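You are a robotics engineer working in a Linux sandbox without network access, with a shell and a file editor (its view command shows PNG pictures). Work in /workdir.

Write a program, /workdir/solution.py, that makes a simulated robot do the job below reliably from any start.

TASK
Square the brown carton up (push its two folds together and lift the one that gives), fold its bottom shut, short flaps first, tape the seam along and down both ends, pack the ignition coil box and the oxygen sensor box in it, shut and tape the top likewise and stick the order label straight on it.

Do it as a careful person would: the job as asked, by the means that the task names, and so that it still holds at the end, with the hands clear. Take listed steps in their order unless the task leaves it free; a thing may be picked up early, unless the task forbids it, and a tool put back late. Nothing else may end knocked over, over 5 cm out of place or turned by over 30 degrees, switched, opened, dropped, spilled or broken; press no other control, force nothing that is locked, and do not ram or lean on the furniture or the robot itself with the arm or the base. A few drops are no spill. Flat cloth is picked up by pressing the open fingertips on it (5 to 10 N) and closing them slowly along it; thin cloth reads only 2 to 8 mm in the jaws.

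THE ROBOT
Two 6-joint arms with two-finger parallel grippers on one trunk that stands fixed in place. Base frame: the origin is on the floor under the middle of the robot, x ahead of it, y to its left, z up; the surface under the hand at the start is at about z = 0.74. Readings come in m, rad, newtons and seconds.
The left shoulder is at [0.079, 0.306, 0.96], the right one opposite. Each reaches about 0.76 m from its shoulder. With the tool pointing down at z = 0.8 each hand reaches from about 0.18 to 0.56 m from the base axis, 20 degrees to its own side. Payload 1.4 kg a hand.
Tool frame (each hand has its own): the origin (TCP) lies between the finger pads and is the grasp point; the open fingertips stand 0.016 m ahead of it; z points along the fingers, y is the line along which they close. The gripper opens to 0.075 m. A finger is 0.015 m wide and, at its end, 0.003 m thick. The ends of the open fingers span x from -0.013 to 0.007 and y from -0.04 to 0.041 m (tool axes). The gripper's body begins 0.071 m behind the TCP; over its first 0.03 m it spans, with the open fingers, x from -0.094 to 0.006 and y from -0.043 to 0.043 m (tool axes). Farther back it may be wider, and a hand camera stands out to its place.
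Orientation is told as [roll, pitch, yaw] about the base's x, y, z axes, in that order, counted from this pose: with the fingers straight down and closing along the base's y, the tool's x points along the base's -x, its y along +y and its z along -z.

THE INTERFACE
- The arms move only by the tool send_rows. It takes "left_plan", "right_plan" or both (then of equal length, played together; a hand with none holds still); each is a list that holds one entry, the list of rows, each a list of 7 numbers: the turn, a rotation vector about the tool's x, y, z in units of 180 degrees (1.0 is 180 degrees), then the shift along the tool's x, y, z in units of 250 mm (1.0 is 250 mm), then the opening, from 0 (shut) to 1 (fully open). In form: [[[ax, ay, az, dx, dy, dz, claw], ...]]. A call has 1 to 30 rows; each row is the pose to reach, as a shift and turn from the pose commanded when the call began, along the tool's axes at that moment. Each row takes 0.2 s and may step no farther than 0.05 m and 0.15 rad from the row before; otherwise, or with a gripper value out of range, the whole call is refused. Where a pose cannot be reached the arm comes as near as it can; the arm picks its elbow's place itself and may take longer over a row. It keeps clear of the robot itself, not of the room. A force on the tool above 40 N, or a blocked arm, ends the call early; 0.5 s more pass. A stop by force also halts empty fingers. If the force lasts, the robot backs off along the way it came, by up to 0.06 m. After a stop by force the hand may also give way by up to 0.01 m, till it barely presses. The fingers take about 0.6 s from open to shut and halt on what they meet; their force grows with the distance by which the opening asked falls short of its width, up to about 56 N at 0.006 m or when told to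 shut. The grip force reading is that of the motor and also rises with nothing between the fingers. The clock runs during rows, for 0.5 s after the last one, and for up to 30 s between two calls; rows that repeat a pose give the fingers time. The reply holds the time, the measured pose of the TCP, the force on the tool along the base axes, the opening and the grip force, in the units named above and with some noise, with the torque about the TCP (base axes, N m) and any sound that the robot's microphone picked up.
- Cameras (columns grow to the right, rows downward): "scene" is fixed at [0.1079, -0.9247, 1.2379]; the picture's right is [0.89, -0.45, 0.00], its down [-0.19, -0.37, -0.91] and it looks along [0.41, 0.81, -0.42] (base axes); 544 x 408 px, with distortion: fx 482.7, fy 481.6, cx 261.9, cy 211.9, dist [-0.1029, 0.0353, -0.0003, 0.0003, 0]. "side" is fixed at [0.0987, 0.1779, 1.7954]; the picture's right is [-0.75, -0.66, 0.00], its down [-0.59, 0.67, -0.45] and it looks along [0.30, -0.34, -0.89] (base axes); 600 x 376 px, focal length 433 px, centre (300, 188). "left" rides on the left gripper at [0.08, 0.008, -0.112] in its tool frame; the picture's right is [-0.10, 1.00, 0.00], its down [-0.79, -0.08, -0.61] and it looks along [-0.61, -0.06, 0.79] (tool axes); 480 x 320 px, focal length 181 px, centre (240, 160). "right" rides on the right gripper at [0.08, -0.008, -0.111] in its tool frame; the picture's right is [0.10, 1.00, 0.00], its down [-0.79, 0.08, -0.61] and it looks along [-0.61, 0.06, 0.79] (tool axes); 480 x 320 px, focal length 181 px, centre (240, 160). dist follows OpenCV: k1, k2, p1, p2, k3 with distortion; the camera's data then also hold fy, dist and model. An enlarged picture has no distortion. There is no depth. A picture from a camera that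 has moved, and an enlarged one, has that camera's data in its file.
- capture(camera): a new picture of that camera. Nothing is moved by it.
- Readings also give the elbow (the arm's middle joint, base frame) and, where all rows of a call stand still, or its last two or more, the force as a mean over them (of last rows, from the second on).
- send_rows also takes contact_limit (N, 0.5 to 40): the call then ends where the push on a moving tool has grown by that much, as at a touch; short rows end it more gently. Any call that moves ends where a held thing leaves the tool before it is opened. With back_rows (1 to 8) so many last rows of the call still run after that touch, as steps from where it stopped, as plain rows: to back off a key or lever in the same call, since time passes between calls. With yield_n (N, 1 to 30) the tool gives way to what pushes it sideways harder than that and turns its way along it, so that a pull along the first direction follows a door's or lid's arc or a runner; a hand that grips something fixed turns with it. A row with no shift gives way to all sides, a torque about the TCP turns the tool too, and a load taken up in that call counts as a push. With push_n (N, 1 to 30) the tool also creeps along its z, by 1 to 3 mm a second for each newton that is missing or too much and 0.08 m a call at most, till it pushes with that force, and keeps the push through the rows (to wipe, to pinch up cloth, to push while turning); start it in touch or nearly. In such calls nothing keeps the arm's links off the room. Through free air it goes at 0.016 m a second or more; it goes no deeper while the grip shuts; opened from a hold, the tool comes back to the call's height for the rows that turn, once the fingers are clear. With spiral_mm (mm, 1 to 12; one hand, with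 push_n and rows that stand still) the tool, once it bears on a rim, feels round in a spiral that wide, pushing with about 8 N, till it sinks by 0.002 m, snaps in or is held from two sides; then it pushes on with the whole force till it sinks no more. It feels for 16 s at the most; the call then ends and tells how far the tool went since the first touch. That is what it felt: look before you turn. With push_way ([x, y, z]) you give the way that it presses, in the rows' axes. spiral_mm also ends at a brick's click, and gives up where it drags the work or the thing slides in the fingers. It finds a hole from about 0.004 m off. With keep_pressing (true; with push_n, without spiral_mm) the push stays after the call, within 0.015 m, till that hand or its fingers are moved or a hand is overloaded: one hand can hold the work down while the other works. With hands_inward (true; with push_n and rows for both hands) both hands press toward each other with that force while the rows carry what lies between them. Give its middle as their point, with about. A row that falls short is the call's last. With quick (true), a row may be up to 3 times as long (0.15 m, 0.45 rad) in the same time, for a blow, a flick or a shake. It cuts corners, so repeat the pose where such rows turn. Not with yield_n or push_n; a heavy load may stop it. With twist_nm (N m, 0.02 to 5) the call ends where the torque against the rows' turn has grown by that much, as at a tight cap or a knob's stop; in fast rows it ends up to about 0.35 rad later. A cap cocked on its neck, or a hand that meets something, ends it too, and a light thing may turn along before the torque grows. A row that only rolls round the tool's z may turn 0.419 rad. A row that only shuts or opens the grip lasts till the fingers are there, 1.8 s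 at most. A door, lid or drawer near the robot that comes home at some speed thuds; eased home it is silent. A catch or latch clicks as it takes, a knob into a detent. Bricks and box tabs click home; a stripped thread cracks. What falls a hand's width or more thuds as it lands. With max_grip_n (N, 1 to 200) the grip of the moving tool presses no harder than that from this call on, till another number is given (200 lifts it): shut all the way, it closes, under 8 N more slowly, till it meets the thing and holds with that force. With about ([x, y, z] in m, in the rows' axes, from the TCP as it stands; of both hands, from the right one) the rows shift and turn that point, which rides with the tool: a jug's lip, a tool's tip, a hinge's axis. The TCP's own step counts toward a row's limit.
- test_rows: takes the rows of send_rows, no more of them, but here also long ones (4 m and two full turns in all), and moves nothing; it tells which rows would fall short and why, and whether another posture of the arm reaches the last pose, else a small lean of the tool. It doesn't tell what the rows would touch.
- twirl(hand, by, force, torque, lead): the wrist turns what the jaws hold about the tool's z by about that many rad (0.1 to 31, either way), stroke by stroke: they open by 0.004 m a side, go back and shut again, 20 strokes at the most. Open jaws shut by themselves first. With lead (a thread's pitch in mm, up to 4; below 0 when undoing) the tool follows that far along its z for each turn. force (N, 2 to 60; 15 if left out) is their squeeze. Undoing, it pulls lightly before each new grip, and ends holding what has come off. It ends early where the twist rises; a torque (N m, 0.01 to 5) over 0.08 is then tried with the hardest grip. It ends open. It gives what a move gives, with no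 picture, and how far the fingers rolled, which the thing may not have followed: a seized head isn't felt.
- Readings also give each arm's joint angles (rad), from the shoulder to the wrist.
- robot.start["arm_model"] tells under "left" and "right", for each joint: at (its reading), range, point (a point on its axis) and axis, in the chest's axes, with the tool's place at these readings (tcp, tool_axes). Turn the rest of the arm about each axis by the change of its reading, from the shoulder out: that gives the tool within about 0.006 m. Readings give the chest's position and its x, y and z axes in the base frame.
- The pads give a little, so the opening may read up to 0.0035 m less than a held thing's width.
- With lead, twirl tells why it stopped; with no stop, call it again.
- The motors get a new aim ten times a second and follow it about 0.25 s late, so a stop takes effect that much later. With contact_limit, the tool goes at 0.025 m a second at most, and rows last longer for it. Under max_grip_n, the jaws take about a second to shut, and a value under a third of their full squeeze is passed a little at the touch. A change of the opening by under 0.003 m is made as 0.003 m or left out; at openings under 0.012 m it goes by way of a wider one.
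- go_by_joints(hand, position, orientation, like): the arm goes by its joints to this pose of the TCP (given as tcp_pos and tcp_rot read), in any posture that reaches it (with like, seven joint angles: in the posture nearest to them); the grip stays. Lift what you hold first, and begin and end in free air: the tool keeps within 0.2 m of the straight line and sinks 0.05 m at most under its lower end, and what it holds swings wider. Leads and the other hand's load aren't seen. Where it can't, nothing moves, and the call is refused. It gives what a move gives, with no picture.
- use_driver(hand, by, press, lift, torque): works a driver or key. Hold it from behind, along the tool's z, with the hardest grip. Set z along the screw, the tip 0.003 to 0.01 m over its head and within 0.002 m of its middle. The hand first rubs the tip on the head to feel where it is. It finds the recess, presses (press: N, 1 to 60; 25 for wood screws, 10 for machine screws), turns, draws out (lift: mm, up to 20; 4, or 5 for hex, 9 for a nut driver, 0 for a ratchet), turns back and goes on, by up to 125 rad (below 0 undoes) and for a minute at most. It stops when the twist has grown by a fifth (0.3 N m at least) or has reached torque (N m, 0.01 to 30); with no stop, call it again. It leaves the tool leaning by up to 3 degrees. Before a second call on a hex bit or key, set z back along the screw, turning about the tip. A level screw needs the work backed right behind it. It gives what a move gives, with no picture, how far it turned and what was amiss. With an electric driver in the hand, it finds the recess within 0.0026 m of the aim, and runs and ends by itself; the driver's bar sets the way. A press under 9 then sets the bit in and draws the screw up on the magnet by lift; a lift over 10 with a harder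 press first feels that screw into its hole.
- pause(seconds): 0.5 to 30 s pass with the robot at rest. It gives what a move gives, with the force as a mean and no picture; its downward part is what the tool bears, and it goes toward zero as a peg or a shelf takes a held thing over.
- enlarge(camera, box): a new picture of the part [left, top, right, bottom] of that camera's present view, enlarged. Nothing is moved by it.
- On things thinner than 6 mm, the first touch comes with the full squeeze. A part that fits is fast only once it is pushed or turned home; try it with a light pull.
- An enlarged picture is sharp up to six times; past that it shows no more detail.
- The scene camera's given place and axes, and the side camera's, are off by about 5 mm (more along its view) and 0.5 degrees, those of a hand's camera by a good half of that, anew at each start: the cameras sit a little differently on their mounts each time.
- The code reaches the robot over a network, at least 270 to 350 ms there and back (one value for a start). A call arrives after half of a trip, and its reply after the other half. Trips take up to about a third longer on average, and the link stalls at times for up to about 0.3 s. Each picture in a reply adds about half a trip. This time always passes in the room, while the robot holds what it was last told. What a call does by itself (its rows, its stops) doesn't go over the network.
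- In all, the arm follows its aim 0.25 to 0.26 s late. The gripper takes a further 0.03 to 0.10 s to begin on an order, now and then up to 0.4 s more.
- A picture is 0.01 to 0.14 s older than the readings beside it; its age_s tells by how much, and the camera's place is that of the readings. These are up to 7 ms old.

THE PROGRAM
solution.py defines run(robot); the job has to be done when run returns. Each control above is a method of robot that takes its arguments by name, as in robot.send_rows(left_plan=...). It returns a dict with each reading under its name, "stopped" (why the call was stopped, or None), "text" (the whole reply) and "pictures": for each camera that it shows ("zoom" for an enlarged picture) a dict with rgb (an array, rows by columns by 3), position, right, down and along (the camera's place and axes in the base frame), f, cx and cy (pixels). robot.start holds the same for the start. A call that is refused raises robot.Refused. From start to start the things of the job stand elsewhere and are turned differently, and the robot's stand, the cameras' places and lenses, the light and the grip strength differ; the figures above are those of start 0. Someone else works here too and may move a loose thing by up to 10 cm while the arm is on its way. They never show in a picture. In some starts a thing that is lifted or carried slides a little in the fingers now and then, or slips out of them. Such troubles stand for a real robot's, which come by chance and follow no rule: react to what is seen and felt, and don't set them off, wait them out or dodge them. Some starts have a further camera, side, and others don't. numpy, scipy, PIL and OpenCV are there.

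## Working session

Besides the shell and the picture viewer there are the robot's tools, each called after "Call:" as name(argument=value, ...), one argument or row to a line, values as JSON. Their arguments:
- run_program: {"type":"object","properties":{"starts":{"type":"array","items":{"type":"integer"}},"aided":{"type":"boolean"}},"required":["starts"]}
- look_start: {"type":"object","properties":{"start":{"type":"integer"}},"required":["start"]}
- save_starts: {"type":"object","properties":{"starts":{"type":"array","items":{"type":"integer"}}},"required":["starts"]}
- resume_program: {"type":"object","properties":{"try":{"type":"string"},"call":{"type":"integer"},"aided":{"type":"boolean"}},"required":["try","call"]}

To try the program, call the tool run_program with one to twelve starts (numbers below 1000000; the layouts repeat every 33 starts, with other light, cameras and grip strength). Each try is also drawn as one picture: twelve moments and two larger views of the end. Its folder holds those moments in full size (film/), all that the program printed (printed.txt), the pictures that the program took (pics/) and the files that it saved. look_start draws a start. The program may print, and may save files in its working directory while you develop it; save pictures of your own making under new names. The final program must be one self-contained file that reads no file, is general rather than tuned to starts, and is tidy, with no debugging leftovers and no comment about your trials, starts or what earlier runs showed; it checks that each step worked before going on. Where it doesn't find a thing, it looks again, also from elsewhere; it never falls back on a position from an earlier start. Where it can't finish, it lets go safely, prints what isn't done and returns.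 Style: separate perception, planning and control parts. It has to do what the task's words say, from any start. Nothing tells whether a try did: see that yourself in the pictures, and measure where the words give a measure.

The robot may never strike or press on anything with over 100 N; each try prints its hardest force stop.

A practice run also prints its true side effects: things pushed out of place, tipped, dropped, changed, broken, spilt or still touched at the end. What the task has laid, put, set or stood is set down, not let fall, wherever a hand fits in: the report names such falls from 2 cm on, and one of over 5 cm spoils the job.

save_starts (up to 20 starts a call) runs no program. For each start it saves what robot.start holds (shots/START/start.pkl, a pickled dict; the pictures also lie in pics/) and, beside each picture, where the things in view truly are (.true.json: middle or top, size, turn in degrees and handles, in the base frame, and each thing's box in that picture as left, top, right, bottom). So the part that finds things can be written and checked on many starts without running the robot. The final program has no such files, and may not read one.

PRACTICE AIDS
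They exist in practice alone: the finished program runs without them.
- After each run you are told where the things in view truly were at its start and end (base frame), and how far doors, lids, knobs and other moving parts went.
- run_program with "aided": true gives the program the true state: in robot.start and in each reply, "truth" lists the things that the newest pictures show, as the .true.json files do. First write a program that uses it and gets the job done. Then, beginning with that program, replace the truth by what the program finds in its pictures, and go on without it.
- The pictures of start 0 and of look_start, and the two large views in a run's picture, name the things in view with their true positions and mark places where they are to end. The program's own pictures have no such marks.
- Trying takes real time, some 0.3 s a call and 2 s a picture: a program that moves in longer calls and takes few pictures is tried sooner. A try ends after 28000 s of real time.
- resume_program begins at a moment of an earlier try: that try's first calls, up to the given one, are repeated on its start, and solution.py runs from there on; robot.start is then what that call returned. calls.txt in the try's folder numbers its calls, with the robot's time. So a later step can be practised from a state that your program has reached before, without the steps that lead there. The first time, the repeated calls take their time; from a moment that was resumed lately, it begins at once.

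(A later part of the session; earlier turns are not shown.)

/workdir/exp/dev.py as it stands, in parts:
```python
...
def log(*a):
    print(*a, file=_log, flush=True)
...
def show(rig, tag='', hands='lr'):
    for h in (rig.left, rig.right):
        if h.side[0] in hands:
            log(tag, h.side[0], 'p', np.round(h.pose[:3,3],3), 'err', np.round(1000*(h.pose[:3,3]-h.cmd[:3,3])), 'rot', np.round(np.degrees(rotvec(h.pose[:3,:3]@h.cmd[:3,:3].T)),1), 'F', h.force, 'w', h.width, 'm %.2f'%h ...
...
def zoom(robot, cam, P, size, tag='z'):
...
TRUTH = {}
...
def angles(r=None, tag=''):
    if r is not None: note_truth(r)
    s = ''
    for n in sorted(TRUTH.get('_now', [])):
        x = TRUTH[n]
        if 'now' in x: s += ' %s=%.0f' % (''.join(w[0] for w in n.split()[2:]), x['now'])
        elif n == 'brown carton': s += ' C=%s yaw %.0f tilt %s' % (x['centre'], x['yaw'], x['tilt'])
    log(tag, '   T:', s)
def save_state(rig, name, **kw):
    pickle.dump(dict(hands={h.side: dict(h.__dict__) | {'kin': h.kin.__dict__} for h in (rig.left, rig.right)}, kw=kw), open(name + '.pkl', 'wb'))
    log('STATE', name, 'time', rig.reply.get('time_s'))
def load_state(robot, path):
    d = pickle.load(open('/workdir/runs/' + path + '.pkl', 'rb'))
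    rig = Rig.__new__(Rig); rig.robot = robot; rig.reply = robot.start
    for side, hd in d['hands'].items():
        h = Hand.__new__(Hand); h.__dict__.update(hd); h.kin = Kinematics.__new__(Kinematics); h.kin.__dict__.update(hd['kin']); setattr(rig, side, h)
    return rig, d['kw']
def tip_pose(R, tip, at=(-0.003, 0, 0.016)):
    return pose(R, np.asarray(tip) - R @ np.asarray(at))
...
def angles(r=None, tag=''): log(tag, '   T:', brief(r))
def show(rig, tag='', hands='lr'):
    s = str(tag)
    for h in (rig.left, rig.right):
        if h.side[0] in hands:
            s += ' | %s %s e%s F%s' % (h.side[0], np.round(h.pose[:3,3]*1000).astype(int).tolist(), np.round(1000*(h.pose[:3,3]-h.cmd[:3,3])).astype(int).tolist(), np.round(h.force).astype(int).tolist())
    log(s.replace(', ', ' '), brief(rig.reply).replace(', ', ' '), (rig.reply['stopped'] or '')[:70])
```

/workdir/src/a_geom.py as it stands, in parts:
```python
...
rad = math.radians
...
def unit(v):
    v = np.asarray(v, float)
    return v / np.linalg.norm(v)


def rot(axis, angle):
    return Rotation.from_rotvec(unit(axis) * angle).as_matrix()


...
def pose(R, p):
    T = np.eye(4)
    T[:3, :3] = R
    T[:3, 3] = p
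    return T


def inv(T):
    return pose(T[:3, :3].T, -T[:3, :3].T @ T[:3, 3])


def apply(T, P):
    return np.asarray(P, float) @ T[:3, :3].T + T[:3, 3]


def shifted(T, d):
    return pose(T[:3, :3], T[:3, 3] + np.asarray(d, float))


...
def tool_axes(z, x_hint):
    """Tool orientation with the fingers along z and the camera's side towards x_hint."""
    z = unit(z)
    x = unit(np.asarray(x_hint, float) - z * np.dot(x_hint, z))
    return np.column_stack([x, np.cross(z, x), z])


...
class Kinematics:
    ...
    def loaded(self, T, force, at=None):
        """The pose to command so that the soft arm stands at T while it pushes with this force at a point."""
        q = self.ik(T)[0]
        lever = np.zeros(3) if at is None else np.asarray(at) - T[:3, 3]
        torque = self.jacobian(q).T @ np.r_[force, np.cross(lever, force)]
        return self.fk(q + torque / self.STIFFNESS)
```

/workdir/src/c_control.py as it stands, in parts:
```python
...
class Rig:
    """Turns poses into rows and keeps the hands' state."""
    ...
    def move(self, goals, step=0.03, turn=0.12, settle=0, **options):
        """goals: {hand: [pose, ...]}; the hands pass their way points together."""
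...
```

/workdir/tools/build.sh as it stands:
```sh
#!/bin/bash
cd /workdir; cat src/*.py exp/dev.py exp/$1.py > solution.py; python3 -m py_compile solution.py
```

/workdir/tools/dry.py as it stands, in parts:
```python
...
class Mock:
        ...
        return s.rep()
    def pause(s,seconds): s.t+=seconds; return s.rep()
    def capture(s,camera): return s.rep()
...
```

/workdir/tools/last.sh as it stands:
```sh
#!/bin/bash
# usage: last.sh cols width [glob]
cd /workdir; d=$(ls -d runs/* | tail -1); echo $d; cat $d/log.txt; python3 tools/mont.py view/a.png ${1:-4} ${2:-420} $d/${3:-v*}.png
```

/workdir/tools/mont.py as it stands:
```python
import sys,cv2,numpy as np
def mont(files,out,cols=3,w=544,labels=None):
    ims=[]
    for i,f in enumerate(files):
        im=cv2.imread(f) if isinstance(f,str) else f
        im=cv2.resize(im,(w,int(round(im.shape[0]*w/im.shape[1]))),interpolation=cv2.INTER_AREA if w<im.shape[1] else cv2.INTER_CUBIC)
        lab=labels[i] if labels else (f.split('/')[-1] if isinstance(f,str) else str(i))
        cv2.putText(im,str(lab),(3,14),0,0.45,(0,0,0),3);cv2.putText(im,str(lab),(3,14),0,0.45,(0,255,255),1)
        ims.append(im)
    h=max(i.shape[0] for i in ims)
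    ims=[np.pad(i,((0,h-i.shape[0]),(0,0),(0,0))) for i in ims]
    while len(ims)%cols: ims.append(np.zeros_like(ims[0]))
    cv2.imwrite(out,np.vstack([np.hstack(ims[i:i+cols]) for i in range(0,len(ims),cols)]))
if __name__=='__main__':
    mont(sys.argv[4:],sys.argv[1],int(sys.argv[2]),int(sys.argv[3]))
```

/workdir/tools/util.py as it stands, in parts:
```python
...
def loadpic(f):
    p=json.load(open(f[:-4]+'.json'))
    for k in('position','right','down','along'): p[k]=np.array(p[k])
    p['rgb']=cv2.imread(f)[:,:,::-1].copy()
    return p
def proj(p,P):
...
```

Call:
resume_program(
  try="009_start5",
  call=12,
  aided=true,
)

```text
start 5: the program ran to its end; ended at 53 s after 20 calls; force stops 0; side effects: wj carton is still touched; wj carton right is still touched; wj carton left is still touched; picture: runs/012_start5/film.png
truly, at the start (base frame, m): brown carton middle [0.418, -0.184, 0.742], turned -85.0 degrees; ignition coil box middle [0.298, 0.121, 0.762], turned -90.0 degrees; brown carton inside top [0.374, -0.188, 0.818], turned -85.0 degrees; oxygen sensor box middle [0.505, 0.049, 0.76], turned -115.0 degrees; order label middle [0.619, 0.161, 0.815], turned -76.0 degrees; brown carton left bottom flap middle [0.331, -0.161, 0.748], turned to 0.0 degrees (shut 90.0, open 0.0); brown carton front bottom flap middle [0.33, -0.191, 0.742], turned to 0.0 degrees (shut 90.0, open 0.0); brown carton left wall middle [0.416, -0.154, 0.748], turned to 2.0 degrees (shut 90.0, open 0.0); brown carton back bottom flap middle [0.342, -0.341, 0.751], turned to 0.0 degrees (shut 90.0, open 0.0); brown carton left top flap middle [0.501, -0.147, 0.748], turned to 0.0 degrees (shut 90.0, open 0.0); brown carton front top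 flap middle [0.507, -0.177, 0.742], turned to 0.0 degrees (shut 90.0, open 0.0); brown carton back wall middle [0.43, -0.334, 0.751], turned to 178.0 degrees (shut 90.0, open 0.0); brown carton right bottom flap middle [0.348, -0.37, 0.744], turned to -0.0 degrees (shut 90.0, open 0.0); brown carton right wall middle [0.433, -0.364, 0.744], turned to 2.0 degrees (shut 90.0, open 0.0); brown carton back top flap middle [0.519, -0.326, 0.751], turned to 0.0 degrees (shut 90.0, open 0.0); brown carton right top flap middle [0.518, -0.357, 0.744], turned to -0.0 degrees (shut 90.0, open 0.0)
truly, at the end (base frame, m): brown carton middle [0.416, -0.12, 0.742], turned -86.0 degrees; ignition coil box middle [0.298, 0.121, 0.762], turned -90.0 degrees; brown carton inside top [0.371, -0.123, 0.818], turned -86.0 degrees; oxygen sensor box middle [0.505, 0.049, 0.76], turned -115.0 degrees; order label middle [0.619, 0.161, 0.815], turned -76.0 degrees; brown carton left wall middle [0.413, -0.088, 0.763], turned to 13.1 degrees (shut 90.0, open 0.0); brown carton right wall middle [0.427, -0.298, 0.759], turned to 13.1 degrees (shut 90.0, open 0.0); brown carton back wall middle [0.425, -0.266, 0.78], turned to 166.9 degrees (shut 90.0, open 0.0); brown carton left top flap middle [0.498, -0.082, 0.763], turned to 0.0 degrees (shut 90.0, open 0.0); brown carton right bottom flap middle [0.342, -0.304, 0.759], turned to -0.0 degrees (shut 90.0, open 0.0); brown carton left bottom flap middle [0.329, -0.093, 0.763], turned to 0.0 degrees (shut 90.0, open 0.0); brown carton right top flap middle [0.512, -0.293, 0.759], turned to -0.0 degrees (shut 90.0, open 0.0); brown carton back bottom flap middle [0.336, -0.272, 0.78], turned to 0.0 degrees (shut 90.0, open 0.0); brown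 carton front top flap middle [0.504, -0.114, 0.742], turned to 0.2 degrees (shut 90.0, open 0.0); brown carton back top flap middle [0.514, -0.26, 0.78], turned to 0.0 degrees (shut 90.0, open 0.0); brown carton front bottom flap middle [0.327, -0.126, 0.742], turned to 0.0 degrees (shut 90.0, open 0.0)
truly, parts that move: brown carton left bottom flap turns from 90 (shut) to 0 (open) degrees: 0 at the start, 0 to 0 on the way, 0 at the end; brown carton front bottom flap turns from 90 (shut) to 0 (open) degrees: 0 at the start, 0 to 0 on the way, 0 at the end; brown carton left wall turns from 90 (shut) to 0 (open) degrees: 2 at the start, 2 to 13.1 on the way, 13.1 at the end; brown carton back bottom flap turns from 90 (shut) to 0 (open) degrees: 0 at the start, 0 to 0 on the way, 0 at the end; brown carton left top flap turns from 90 (shut) to 0 (open) degrees: 0 at the start, 0 to 0 on the way, 0 at the end; brown carton front top flap turns from 90 (shut) to 0 (open) degrees: 0 at the start, 0 to 0.2 on the way, 0.2 at the end; brown carton back wall turns from 90 (shut) to 0 (open) degrees: 178 at the start, 166.9 to 178 on the way, 166.9 at the end; brown carton right bottom flap turns from 90 (shut) to 0 (open) degrees: -0 at the start, -0 to -0 on the way, -0 at the end
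```

```bash
cd /workdir; tools/last.sh 4 380; tail -4 $(ls -d runs/* | tail -1)/calls.txt
```

```text
runs/012_start5
 | l [409 -13 782] e[1 2 8] F[-4 2 1] | r [441 -408 775] e[-1 1 0] F[0 0 -1]  C=[0.423 -0.138 0.742] y-85 t0 lw=2 
down | l [410 -14 759] e[0 0 0] F[0 1 2]  C=[0.423 -0.138 0.742] y-85 t0 lw=2 stopped in row 1 (left hand): the force on the tool changed by as much
down | r [444 -409 756] e[0 0 0] F[1 0 1]  C=[0.423 -0.138 0.742] y-85 t0 lw=2 stopped in row 1 (right hand): the force on the tool changed by as muc
 | l [410 -13 759] e[6 -7 11] F[2 -2 2] | r [445 -396 756] e[3 -11 -2] F[2 -3 3]  C=[0.422 -0.136 0.742] y-85 t0 lw=2 
STATE near time 40.7
5 | l [410 -15 760] e[1 10 2] F[1 3 4] | r [440 -380 758] e[5 -17 -1] F[0 -4 -1]  C=[0.42 -0.122 0.742] y-85 t0 lw=2 
10 | l [410 -16 760] e[-4 28 -8] F[2 5 1] | r [440 -378 758] e[14 -39 -3] F[2 -7 -1]  C=[0.42 -0.122 0.742] y-85 t0 lw=2 
15 | l [410 -16 760] e[-7 45 -20] F[-2 10 2] | r [439 -376 757] e[23 -61 -6] F[3 -12 0]  C=[0.419 -0.121 0.742] y-85 t0 lw=2 
20 | l [410 -17 760] e[-9 62 -32] F[-2 14 4] | r [437 -374 757] e[31 -82 -11] F[1 -15 1]  C=[0.418 -0.121 0.742] y-85 t0 lw=2 
25 | l [410 -17 761] e[-10 79 -45] F[-1 16 4] | r [436 -371 758] e[40 -102 -17] F[3 -20 0]  C=[0.417 -0.12 0.742] y-85 t0 lw=2 
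up | l [410 -17 761] e[-10 79 -45] F[-1 16 3] | r [435 -371 762] e[39 -102 -20] F[2 -20 0]  C=[0.417 -0.12 0.742] y-85 t0 lw=4 
up | l [410 -17 761] e[-10 79 -45] F[-2 16 2] | r [433 -371 771] e[37 -102 -19] F[1 -20 0]  C=[0.416 -0.12 0.742] y-86 t0 lw=7 
up | l [410 -17 761] e[-10 79 -45] F[0 16 2] | r [430 -370 778] e[34 -101 -20] F[1 -19 1]  C=[0.416 -0.12 0.742] y-86 t0 lw=10 
up | l [410 -17 761] e[-10 79 -45] F[-1 15 2] | r [429 -369 787] e[33 -100 -20] F[1 -19 1]  C=[0.416 -0.12 0.742] y-86 t0 lw=13 
    T:  C=[0.416, -0.12, 0.742] y-86 t0 lw=13
STATE gave time 52.7
29 50.4 s send_rows
30 51.6 s send_rows
31 52.7 s send_rows
32 53.0 s enlarge
```

View /workdir/view/a.png

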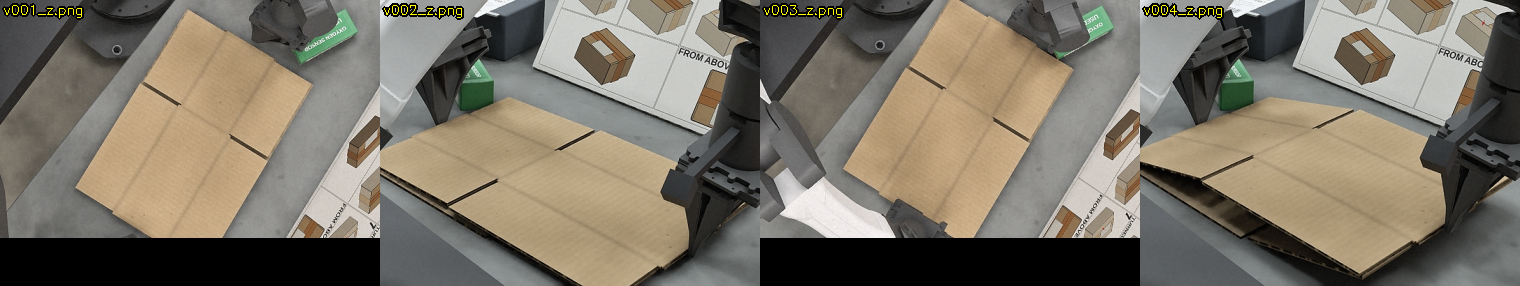

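```bash
cd /workdir; cat > exp/e3.py <<'E'
def run(robot):
    rig,kw = load_state(robot,'012_start5/gave'); L, R = rig.left, rig.right
    zoom(robot,'side',(0.42,-0.2,0.75),0.4)
    t=TRUTH['brown carton']; C=pose(rot(Z,rad(t['yaw'])),(*t['centre'][:2],0.74)); ex,ey = C[:3,0],C[:3,1]
    def at(x,y,z): return apply(C,(x,y,z))
    def ori(t,f): return rot(ex,rad(f))@tool_axes(-Z*math.cos(rad(t))+ex*math.sin(rad(t)), -ey)
    tl=apply(L.pose,(-0.003,0,0.016)); tr=apply(R.pose,(-0.003,0,0.016))
    log(apply(inv(C),tl),apply(inv(C),tr))
    def arc(th,r): return at(0.105+r*math.cos(rad(th)),0,r*math.sin(rad(th)))
    off=tr-arc(13,0.15)
    for th,r,F,a,b in ((20,0.15,14,22,-5),(30,0.15,9,25,-5),(45,0.148,5,32,-10),(60,0.143,3,40,-20),(75,0.138,2,45,-25),(90,0.135,2,50,-30)):
        rig.move({R:[R.kin.loaded(tip_pose(ori(b,15),arc(th,r)+off),-F*ex)],L:[L.kin.loaded(tip_pose(ori(a,5),tl),0.7*F*ex-2*Z)]},step=0.012); show(rig,th)
    zoom(robot,'scene',at(0.03,0,0.07),0.3)
    save_state(rig,'up',C=C)
    T=R.cmd.copy()
    for d in (0.0,0.03,0.06):
        rig.move({R:[shifted(T,-ex*d)]},step=0.01); show(rig,'in')
        rig.move({R:[shifted(T,ex*0.07-Z*0.02)]},step=0.01); show(rig,'out')
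        angles(robot.pause(seconds=3))
        zoom(robot,'scene',at(0.03,0,0.07),0.3)
E
tools/build.sh e3; python3 tools/dry.py 5 012_start5/gave
```

```text
dry ok 20 calls 35 s
```

Call:
resume_program(
  try="012_start5",
  call=32,
  aided=true,
)

```text
start 5: the program ran to its end; ended at 96 s after 22 calls; force stops 0; side effects: wj carton left is still touched; wj carton right is still touched; wj sensor box is still touched; picture: runs/013_start5/film.png
truly, at the start (base frame, m): brown carton middle [0.418, -0.184, 0.742], turned -85.0 degrees; ignition coil box middle [0.298, 0.121, 0.762], turned -90.0 degrees; brown carton inside top [0.374, -0.188, 0.818], turned -85.0 degrees; oxygen sensor box middle [0.505, 0.049, 0.76], turned -115.0 degrees; order label middle [0.619, 0.161, 0.815], turned -76.0 degrees; brown carton left bottom flap middle [0.331, -0.161, 0.748], turned to 0.0 degrees (shut 90.0, open 0.0); brown carton front bottom flap middle [0.33, -0.191, 0.742], turned to 0.0 degrees (shut 90.0, open 0.0); brown carton left wall middle [0.416, -0.154, 0.748], turned to 2.0 degrees (shut 90.0, open 0.0); brown carton back bottom flap middle [0.342, -0.341, 0.751], turned to 0.0 degrees (shut 90.0, open 0.0); brown carton left top flap middle [0.501, -0.147, 0.748], turned to 0.0 degrees (shut 90.0, open 0.0); brown carton front top flap middle [0.507, -0.177, 0.742], turned to 0.0 degrees (shut 90.0, open 0.0); brown carton back wall middle [0.43, -0.334, 0.751], turned to 178.0 degrees (shut 90.0, open 0.0); brown carton right bottom flap middle [0.348, -0.37, 0.744], turned to -0.0 degrees (shut 90.0, open 0.0); brown carton right wall middle [0.433, -0.364, 0.744], turned to 2.0 degrees (shut 90.0, open 0.0);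 brown carton back top flap middle [0.519, -0.326, 0.751], turned to 0.0 degrees (shut 90.0, open 0.0); brown carton right top flap middle [0.518, -0.357, 0.744], turned to -0.0 degrees (shut 90.0, open 0.0)
truly, at the end (base frame, m): brown carton middle [0.409, -0.124, 0.743], turned -92.0 degrees; ignition coil box middle [0.298, 0.121, 0.762], turned -90.0 degrees; brown carton inside top [0.365, -0.124, 0.819], turned -92.0 degrees; oxygen sensor box middle [0.512, 0.051, 0.76], turned -116.0 degrees; order label middle [0.619, 0.161, 0.815], turned -76.0 degrees; brown carton right wall middle [0.405, -0.257, 0.814], turned to 70.4 degrees (shut 90.0, open 0.0); brown carton left wall middle [0.412, -0.043, 0.817], turned to 70.4 degrees (shut 90.0, open 0.0); brown carton right top flap middle [0.49, -0.259, 0.813], turned to -0.0 degrees (shut 90.0, open 0.0); brown carton left top flap middle [0.497, -0.047, 0.816], turned to 1.4 degrees (shut 90.0, open 0.0); brown carton left bottom flap middle [0.327, -0.041, 0.817], turned to 0.0 degrees (shut 90.0, open 0.0); brown carton back wall middle [0.408, -0.176, 0.887], turned to 109.6 degrees (shut 90.0, open 0.0); brown carton right bottom flap middle [0.32, -0.254, 0.813], turned to -0.0 degrees (shut 90.0, open 0.0); brown carton back top flap middle [0.497, -0.178, 0.887], turned to 0.0 degrees (shut 90.0, open 0.0); brown carton front top flap middle [0.498, -0.127, 0.743], turned to 0.2 degrees (shut 90.0, open 0.0); brown carton front bottom flap middle [0.32, -0.122, 0.743], turned to 0.4 degrees (shut 90.0, open 0.0); brown carton back bottom flap middle [0.319, -0.173, 0.887], turned to 0.0 degrees (shut 90.0, open 0.0)
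truly, parts that move: brown carton left bottom flap turns from 90 (shut) to 0 (open) degrees: 0 at the start, 0 to 0 on the way, 0 at the end; brown carton front bottom flap turns from 90 (shut) to 0 (open) degrees: 0 at the start, 0 to 0.4 on the way, 0.4 at the end; brown carton left wall turns from 90 (shut) to 0 (open) degrees: 2 at the start, 2 to 117.6 on the way, 70.4 at the end; brown carton back bottom flap turns from 90 (shut) to 0 (open) degrees: 0 at the start, 0 to 0 on the way, 0 at the end; brown carton left top flap turns from 90 (shut) to 0 (open) degrees: 0 at the start, 0 to 1.9 on the way, 1.4 at the end; brown carton front top flap turns from 90 (shut) to 0 (open) degrees: 0 at the start, 0 to 0.2 on the way, 0.2 at the end; brown carton back wall turns from 90 (shut) to 0 (open) degrees: 178 at the start, 62.4 to 178 on the way, 109.6 at the end; brown carton right bottom flap turns from 90 (shut) to 0 (open) degrees: -0 at the start, -0 to -0 on the way, -0 at the end
```

```bash
cd /workdir; tools/last.sh 5 320; tail -14 $(ls -d runs/* | tail -1)/calls.txt | tr '\n' ';'
```

```text
runs/013_start5
[-0.0968  0.0056  0.0068] [ 0.2468 -0.0003  0.0311]
20 | l [410 -12 760] e[-7 53 -23] F[-2 12 2] | r [423 -363 802] e[21 -67 -3] F[3 -14 2]  C=[0.414 -0.116 0.742] y-87 t0 lw=20 
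30 | l [410 -10 760] e[-3 34 -12] F[0 6 2] | r [424 -354 827] e[12 -45 -1] F[0 -9 1]  C=[0.414 -0.117 0.742] y-87 t0 lw=30 
45 | l [410 -7 759] e[1 18 -3] F[1 5 5] | r [423 -337 854] e[7 -32 -4] F[0 -7 1]  C=[0.414 -0.117 0.743] y-87 t0 lw=43 
60 | l [410 -4 758] e[3 12 3] F[2 5 6] | r [424 -307 877] e[7 -22 0] F[-1 -3 2]  C=[0.414 -0.116 0.743] y-87 t1 lw=60 
75 | l [410 -2 757] e[3 9 5] F[-1 4 2] | r [421 -266 884] e[5 -11 -2] F[0 -2 0]  C=[0.414 -0.117 0.744] y-87 t1 lw=77 
90 | l [415 -6 757] e[8 4 6] F[0 2 2] | r [417 -231 885] e[3 -10 -2] F[2 -2 1]  C=[0.417 -0.121 0.745] y-88 t1 lw=95 
STATE up time 63.8
in | l [415 -6 757] e[8 5 6] F[0 2 3] | r [417 -231 885] e[3 -10 -3] F[2 -2 1]  C=[0.417 -0.121 0.745] y-88 t1 lw=95 
out | l [415 -6 757] e[8 4 6] F[-1 2 2] | r [418 -294 867] e[-2 -3 0] F[0 0 0]  C=[0.416 -0.122 0.744] y-89 t1 lw=68 
    T:  C=[0.416, -0.122, 0.744] y-89 t1 lw=68
in | l [415 -6 757] e[8 4 6] F[0 2 2] | r [411 -198 885] e[-1 -7 -2] F[2 -1 1]  C=[0.408 -0.122 0.753] y-93 t3 ltf=2 lw=108 
out | l [415 -7 757] e[8 4 6] F[0 1 1] | r [417 -292 867] e[-2 -1 0] F[-1 0 0]  C=[0.413 -0.122 0.744] y-90 t1 ltf=1 lw=69 
    T:  C=[0.412, -0.123, 0.744] y-90 t1 ltf=1 lw=69
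in | l [415 -6 757] e[8 5 6] F[0 3 2] | r [414 -183 877] e[4 -22 -10] F[3 -6 0]  C=[0.409 -0.127 0.749] y-93 t2 ltf=2 lw=118 
out | l [413 -8 757] e[7 3 6] F[0 1 2] | r [418 -291 866] e[-1 0 -1] F[-2 1 -1]  C=[0.409 -0.124 0.743] y-92 t0 ltf=1 lw=70 
    T:  C=[0.409, -0.124, 0.743] y-92 t0 ltf=1 lw=70
41 64.2 s capture;42 64.7 s enlarge;43 66.0 s send_rows;44 68.5 s send_rows;45 72.4 s pause;46 72.8 s enlarge;47 76.1 s send_rows;48 79.2 s send_rows;49 83.2 s pause;50 83.6 s enlarge;51 87.5 s send_rows;52 91.3 s send_rows;53 95.2 s pause;54 95.7 s enlarge;
```

View /workdir/view/a.png

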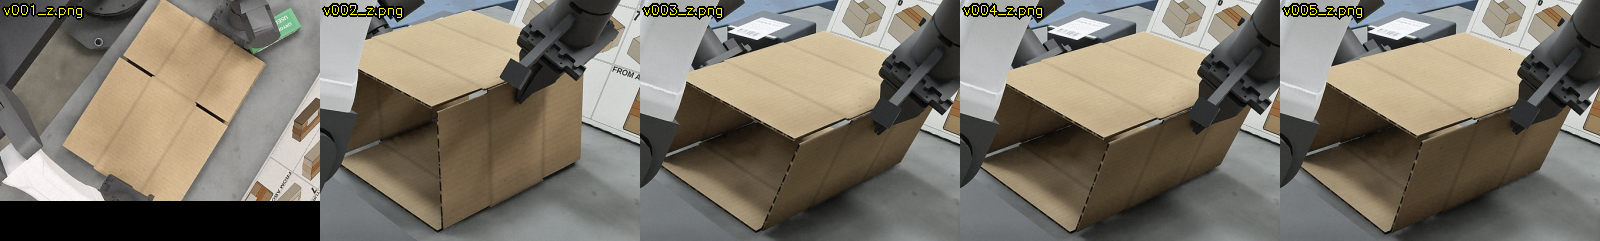

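```bash
cd /workdir
cat > exp/e3.py <<'E'
def run(robot):
    rig,kw = load_state(robot,'013_start5/up'); L, R = rig.left, rig.right
    zoom(robot,'side',(0.42,-0.2,0.75),0.4)
    C=kw['C']; ex,ey = C[:3,0],C[:3,1]
    def at(x,y,z): return apply(C,(x,y,z))
    def ori(t,f): return rot(ex,rad(f))@tool_axes(-Z*math.cos(rad(t))+ex*math.sin(rad(t)), -ey)
    def arc(th,r): return at(0.105+r*math.cos(rad(th)),0,r*math.sin(rad(th)))
    def go(ths,r=0.13):
        rig.move({R:[tip_pose(ori(-30,20),arc(t,r)) for t in ths]},step=0.015)
    go([70,50,30,20]); show(rig,'rest95'); angles(robot.pause(seconds=4))
    zoom(robot,'scene',at(0.03,0,0.07),0.3)
    go([40,60,80,90]); show(rig,'again'); angles(robot.pause(seconds=15))
    go([70,50,30,20]); show(rig,'rest95 long')
    go([40,60,80,88]); show(rig,'again')
    # left hand presses the front flap / wall from the robot's side
    o=tool_axes(unit(ey*0.6+ex*0.5-Z*0.75),ex*-0.5-ey)
    rig.move({L:[shifted(L.cmd,-ex*0.03+Z*0.03),tip_pose(L.cmd[:3,:3],at(-0.14,-0.15,0.06)),tip_pose(o,at(-0.03,-0.16,0.04)),tip_pose(o,at(0.0,-0.11,0.02))]})
    rig.move({L:[shifted(L.cmd,-Z*0.03)]},contact_limit=4); rig.move({L:[L.kin.loaded(L.cmd,-6*Z)]}); show(rig,'pin')
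    zoom(robot,'scene',at(0.03,0,0.07),0.3)
    save_state(rig,'pinned',C=C)
    for top in (120,140,155):
        go(list(range(90,top+1,5)),0.14); show(rig,'over')
        zoom(robot,'scene',at(0.03,0,0.07),0.3)
        go(list(range(top,39,-10)),0.135); show(rig,'rest'); 
        zoom(robot,'scene',at(0.03,0,0.07),0.3)
E
tools/build.sh e3; python3 tools/dry.py 5 013_start5/up
```

```text
dry ok 24 calls 66 s
```

Call:
resume_program(
  try="013_start5",
  call=42,
  aided=true,
)

```text
start 5: the program ran to its end; ended at 139 s after 26 calls; force stops 0; side effects: none; picture: runs/014_start5/film.png
truly, at the start (base frame, m): brown carton middle [0.418, -0.184, 0.742], turned -85.0 degrees; ignition coil box middle [0.298, 0.121, 0.762], turned -90.0 degrees; brown carton inside top [0.374, -0.188, 0.818], turned -85.0 degrees; oxygen sensor box middle [0.505, 0.049, 0.76], turned -115.0 degrees; order label middle [0.619, 0.161, 0.815], turned -76.0 degrees; brown carton left bottom flap middle [0.331, -0.161, 0.748], turned to 0.0 degrees (shut 90.0, open 0.0); brown carton front bottom flap middle [0.33, -0.191, 0.742], turned to 0.0 degrees (shut 90.0, open 0.0); brown carton left wall middle [0.416, -0.154, 0.748], turned to 2.0 degrees (shut 90.0, open 0.0); brown carton back bottom flap middle [0.342, -0.341, 0.751], turned to 0.0 degrees (shut 90.0, open 0.0); brown carton left top flap middle [0.501, -0.147, 0.748], turned to 0.0 degrees (shut 90.0, open 0.0); brown carton front top flap middle [0.507, -0.177, 0.742], turned to 0.0 degrees (shut 90.0, open 0.0); brown carton back wall middle [0.43, -0.334, 0.751], turned to 178.0 degrees (shut 90.0, open 0.0); brown carton right bottom flap middle [0.348, -0.37, 0.744], turned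 to -0.0 degrees (shut 90.0, open 0.0); brown carton right wall middle [0.433, -0.364, 0.744], turned to 2.0 degrees (shut 90.0, open 0.0); brown carton back top flap middle [0.519, -0.326, 0.751], turned to 0.0 degrees (shut 90.0, open 0.0); brown carton right top flap middle [0.518, -0.357, 0.744], turned to -0.0 degrees (shut 90.0, open 0.0)
truly, at the end (base frame, m): brown carton middle [0.429, -0.048, 0.742], turned -89.0 degrees; ignition coil box middle [0.296, 0.128, 0.762], turned -89.0 degrees; brown carton inside top [0.385, -0.049, 0.818], turned -89.0 degrees; oxygen sensor box middle [0.514, 0.116, 0.76], turned -110.0 degrees; order label middle [0.619, 0.161, 0.815], turned -76.0 degrees; brown carton left bottom flap middle [0.344, -0.014, 0.772], turned to 1.0 degrees (shut 90.0, open 0.0); brown carton front bottom flap middle [0.34, -0.05, 0.742], turned to 0.1 degrees (shut 90.0, open 0.0); brown carton right wall middle [0.432, -0.224, 0.769], turned to 21.4 degrees (shut 90.0, open 0.0); brown carton back wall middle [0.432, -0.188, 0.8], turned to 158.6 degrees (shut 90.0, open 0.0); brown carton right bottom flap middle [0.347, -0.225, 0.769], turned to -0.0 degrees (shut 90.0, open 0.0); brown carton right top flap middle [0.517, -0.222, 0.769], turned to -0.0 degrees (shut 90.0, open 0.0); brown carton back bottom flap middle [0.343, -0.189, 0.8], turned to 0.0 degrees (shut 90.0, open 0.0); brown carton left wall middle [0.429, -0.012, 0.773], turned to 21.4 degrees (shut 90.0, open 0.0); brown carton back top flap middle [0.521, -0.186, 0.8], turned to 0.0 degrees (shut 90.0, open 0.0); red tape gun middle [0.505, -0.536, 0.769], turned 26.0 degrees; brown carton left top flap middle [0.514, -0.011, 0.772], turned to 0.8 degrees (shut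 90.0, open 0.0)
truly, parts that move: brown carton left bottom flap turns from 90 (shut) to 0 (open) degrees: 0 at the start, 0 to 8.5 on the way, 1 at the end; brown carton front bottom flap turns from 90 (shut) to 0 (open) degrees: 0 at the start, 0 to 0.6 on the way, 0.1 at the end; brown carton left wall turns from 90 (shut) to 0 (open) degrees: 2 at the start, 2 to 94.7 on the way, 21.4 at the end; brown carton back bottom flap turns from 90 (shut) to 0 (open) degrees: 0 at the start, 0 to 0 on the way, 0 at the end; brown carton left top flap turns from 90 (shut) to 0 (open) degrees: 0 at the start, 0 to 1.3 on the way, 0.8 at the end; brown carton front top flap turns from 90 (shut) to 0 (open) degrees: 0 at the start, 0 to 0.4 on the way, 0.4 at the end; brown carton back wall turns from 90 (shut) to 0 (open) degrees: 178 at the start, 85.3 to 178 on the way, 158.6 at the end; brown carton right bottom flap turns from 90 (shut) to 0 (open) degrees: -0 at the start, -0 to -0 on the way, -0 at the end
```

```bash
cd /workdir; tools/last.sh 5 320
```

```text
runs/014_start5
rest95 | l [414 -7 758] e[7 3 7] F[0 1 2] | r [423 -354 797] e[-2 2 1] F[-1 1 2]  C=[0.416 -0.122 0.743] y-88 t1 lw=41 
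    T:  C=[0.416, -0.123, 0.743] y-88 t1 lw=41
again | l [414 -7 757] e[7 3 6] F[0 1 1] | r [418 -241 878] e[2 -8 -4] F[1 -3 0]  C=[0.417 -0.124 0.746] y-88 t1 lw=90 
    T:  C=[0.417, -0.124, 0.746] y-88 t1 ltf=1 lw=90
rest95 long | l [414 -8 757] e[7 3 6] F[0 0 2] | r [422 -354 798] e[-2 1 2] F[-2 0 1]  C=[0.416 -0.124 0.743] y-88 t0 ltf=1 lw=41 
again | l [413 -8 757] e[7 3 6] F[0 1 1] | r [418 -244 879] e[2 -7 -3] F[2 -2 1]  C=[0.416 -0.125 0.747] y-88 t2 ltf=1 lw=88 
pin | l [267 21 803] e[-12 112 95] F[1 0 -1] | r [418 -244 879] e[2 -6 -3] F[2 -2 -1]  C=[0.419 -0.101 0.748] y-90 t3 ltf=1 lw=74 
STATE pinned time 107.9
over | l [266 22 803] e[-12 113 95] F[1 1 -2] | r [425 -177 876] e[14 -14 3] F[1 -4 1]  C=[0.43 -0.057 0.745] y-91 t2 lbf=8 ltf=1 lw=86 
rest | l [266 22 802] e[-12 113 95] F[0 0 0] | r [422 -334 839] e[-1 2 1] F[0 1 1]  C=[0.429 -0.057 0.742] y-90 t0 lbf=2 ltf=1 lw=41 
over | l [266 22 802] e[-12 113 95] F[2 0 0] | r [414 -129 846] e[5 -3 4] F[-1 -1 3]  C=[0.429 -0.051 0.742] y-89 t0 lbf=2 ltf=1 lw=32 
rest | l [266 22 802] e[-12 113 95] F[1 -1 -1] | r [421 -336 841] e[-3 0 2] F[-2 1 0]  C=[0.429 -0.051 0.742] y-89 t0 lbf=1 ltf=1 lw=31 
over | l [266 22 802] e[-12 113 95] F[1 -1 -2] | r [412 -108 817] e[4 -1 6] F[-1 0 1]  C=[0.43 -0.048 0.742] y-89 t0 lbf=1 ltf=1 lw=20 
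rest | l [266 22 802] e[-12 113 95] F[1 1 0] | r [422 -328 848] e[-1 1 0] F[-1 0 0]  C=[0.429 -0.048 0.742] y-89 t0 lbf=1 ltf=1 lw=21 
```

View /workdir/view/a.png

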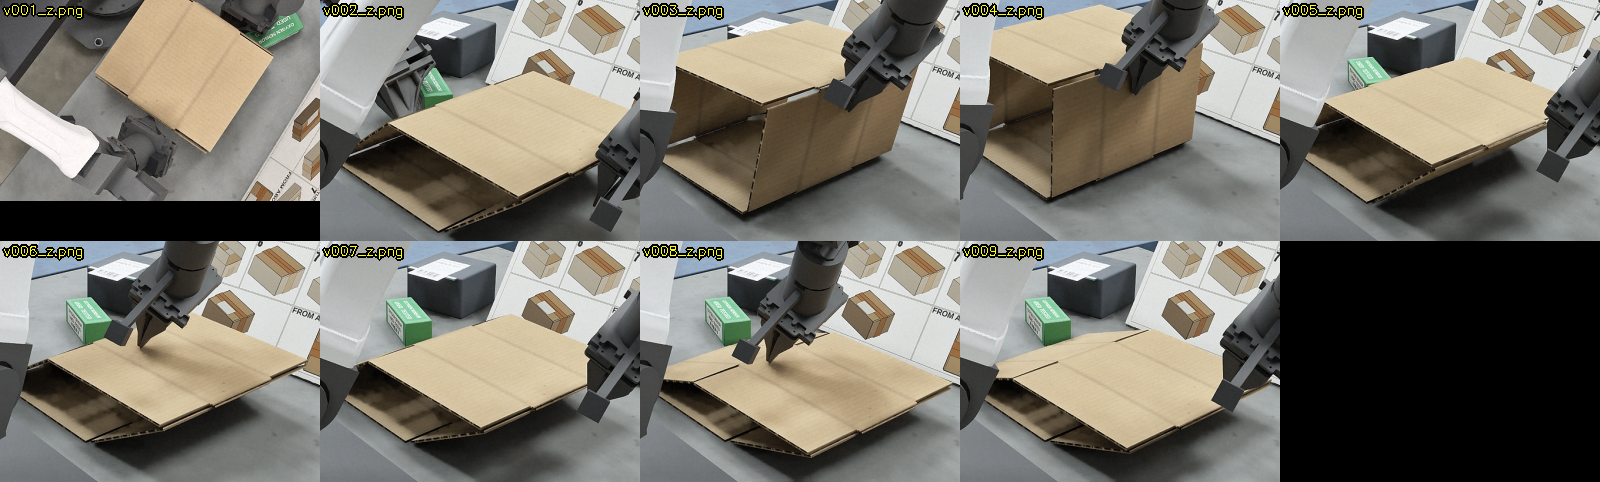

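```bash
cd /workdir
python3 - <<'E'
import sys; sys.path.insert(0,'tools'); sys.path.insert(0,'src')
from util import *
from a_geom import *
p=loadpic('runs/004_start6/pics/001_zoom.png'); print(p['position'])
G=pose(rot(Z,rad(-18)),(0.504,-0.466,0.74))
ims=[]
for z in (0.056,0.003):
    res=0.0004
    a=np.arange(-0.17,0.17,res); b=np.arange(0.09,-0.09,-res)
    A,B=np.meshgrid(a,b); P=np.stack([A,B,A*0+z],-1)
    u=proj(p,apply(G,P)).astype(np.float32)
    im=cv2.remap(p['rgb'][:,:,::-1],u[...,0],u[...,1],cv2.INTER_CUBIC)
    for v in np.arange(-0.16,0.17,0.02):
        x=int((v-a[0])/res); y=int((b[0]-v)/res); c=(0,0,255) if abs(v)<1e-6 else (0,200,0)
        cv2.line(im,(x,0),(x,999),c,1); cv2.line(im,(0,y),(999,y),c,1)
    ims.append(im)
cv2.imwrite('view/a.png',np.hstack(ims))
E
```

```text
[ 0.3082 -0.0549  1.7791]
```

View /workdir/view/a.png

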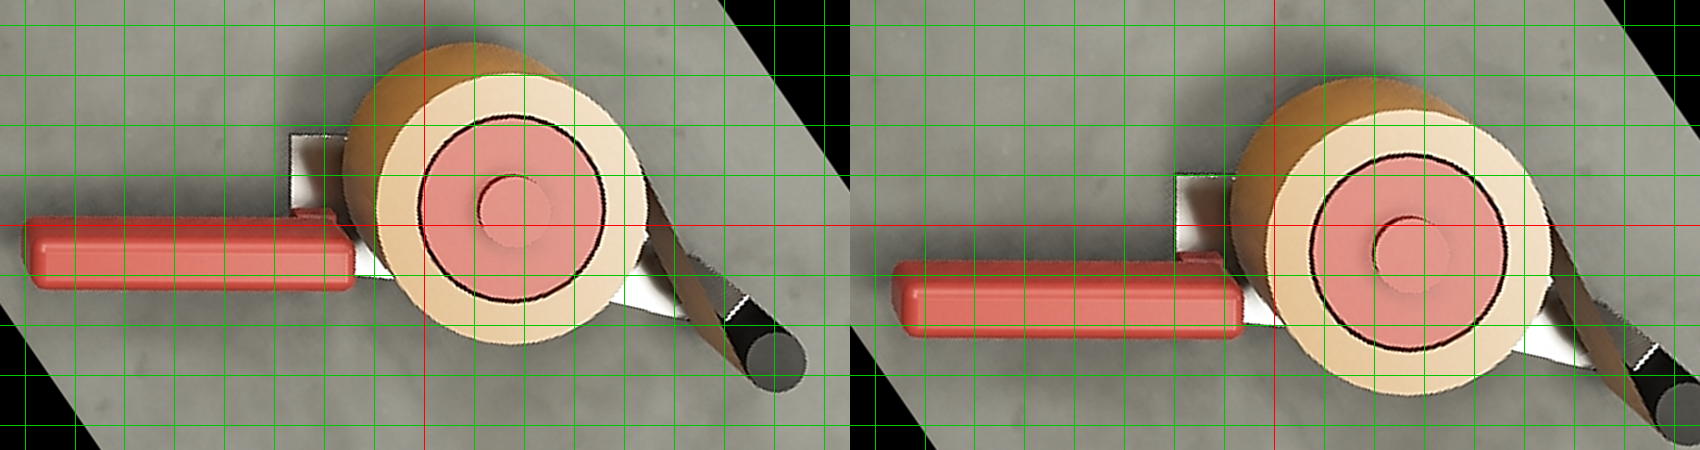

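```bash
cd /workdir
cat >> exp/dev.py <<'E'
_play3 = Rig.play
def _play4(self, plans, **o):
    r = _play3(self, plans, **o)
    extra = [l for l in r['text'].split('\n') if not l.startswith(('left_','right_','chest','time_s','left joints','right joints','stopped in row','truth'))]
    if extra: log('   TEXT', str(extra)[:400])
    return r
Rig.play = _play4
E
cat > exp/e3.py <<'E'
def run(robot):
    rig,kw = load_state(robot,'013_start5/up'); L, R = rig.left, rig.right
    zoom(robot,'side',(0.42,-0.2,0.75),0.4)
    def cur():
        t=TRUTH['brown carton']; return pose(rot(Z,rad(t['yaw'])),(*t['centre'][:2],0.74))
    C=cur(); ex,ey = C[:3,0],C[:3,1]
    def at(x,y,z): return apply(C,(x,y,z))
    o=tool_axes(unit(ey*0.6+ex*0.5-Z*0.75),ex*-0.5-ey)
    D=inv(L.cmd)@tip_pose(L.cmd[:3,:3],at(-0.14,-0.15,0.06))
    log(robot.test_rows(left_plan=[[[0,0,0,*map(float,D[:3,3]/0.25),0]]])['text'])
    o=tool_axes(unit(ex*1.0+ey*0.35-Z*0.45),-ey)
    rig.move({L:[tip_pose(L.cmd[:3,:3],at(-0.115,0,0.04)),tip_pose(o,at(-0.12,-0.03,0.06)),tip_pose(o,at(-0.125,-0.11,0.075))]}); show(rig,'at')
    C=cur(); ex,ey = C[:3,0],C[:3,1]
    th=rad(TRUTH['brown carton left wall']['now']); x0=-0.107+0.075*math.cos(th)
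    def arc(a,r=0.06): return at(x0+r*math.sin(rad(a)),-0.051-r*math.cos(rad(a)),0.075)
    def ori(a): return tool_axes(unit(rot(Z,rad(max(0,a)*0.4))@(ex+ey*0.35)-Z*0.45),-ey+0.5*ex*max(0,a)/90)
    for top in (30,60,90,125):
        rig.move({L:[tip_pose(ori(a),arc(a)) for a in range(-10,top+1,10)]},step=0.012); show(rig,'fold%d'%top)
        zoom(robot,'scene',at(0.0,-0.05,0.07),0.3)
        rig.move({L:[tip_pose(ori(a),arc(a)) for a in range(top,-21,-15)]},step=0.012); show(rig,'rest')
        zoom(robot,'side',at(0.0,-0.05,0.07),0.4); angles()
E
tools/build.sh e3; sed -i 's/^    def pause(s,seconds)/    def test_rows(s,**k): return s.rep()\n    def pause(s,seconds)/' tools/dry.py; python3 tools/dry.py 5 013_start5/up
```

```text
dry ok 19 calls 29 s
```

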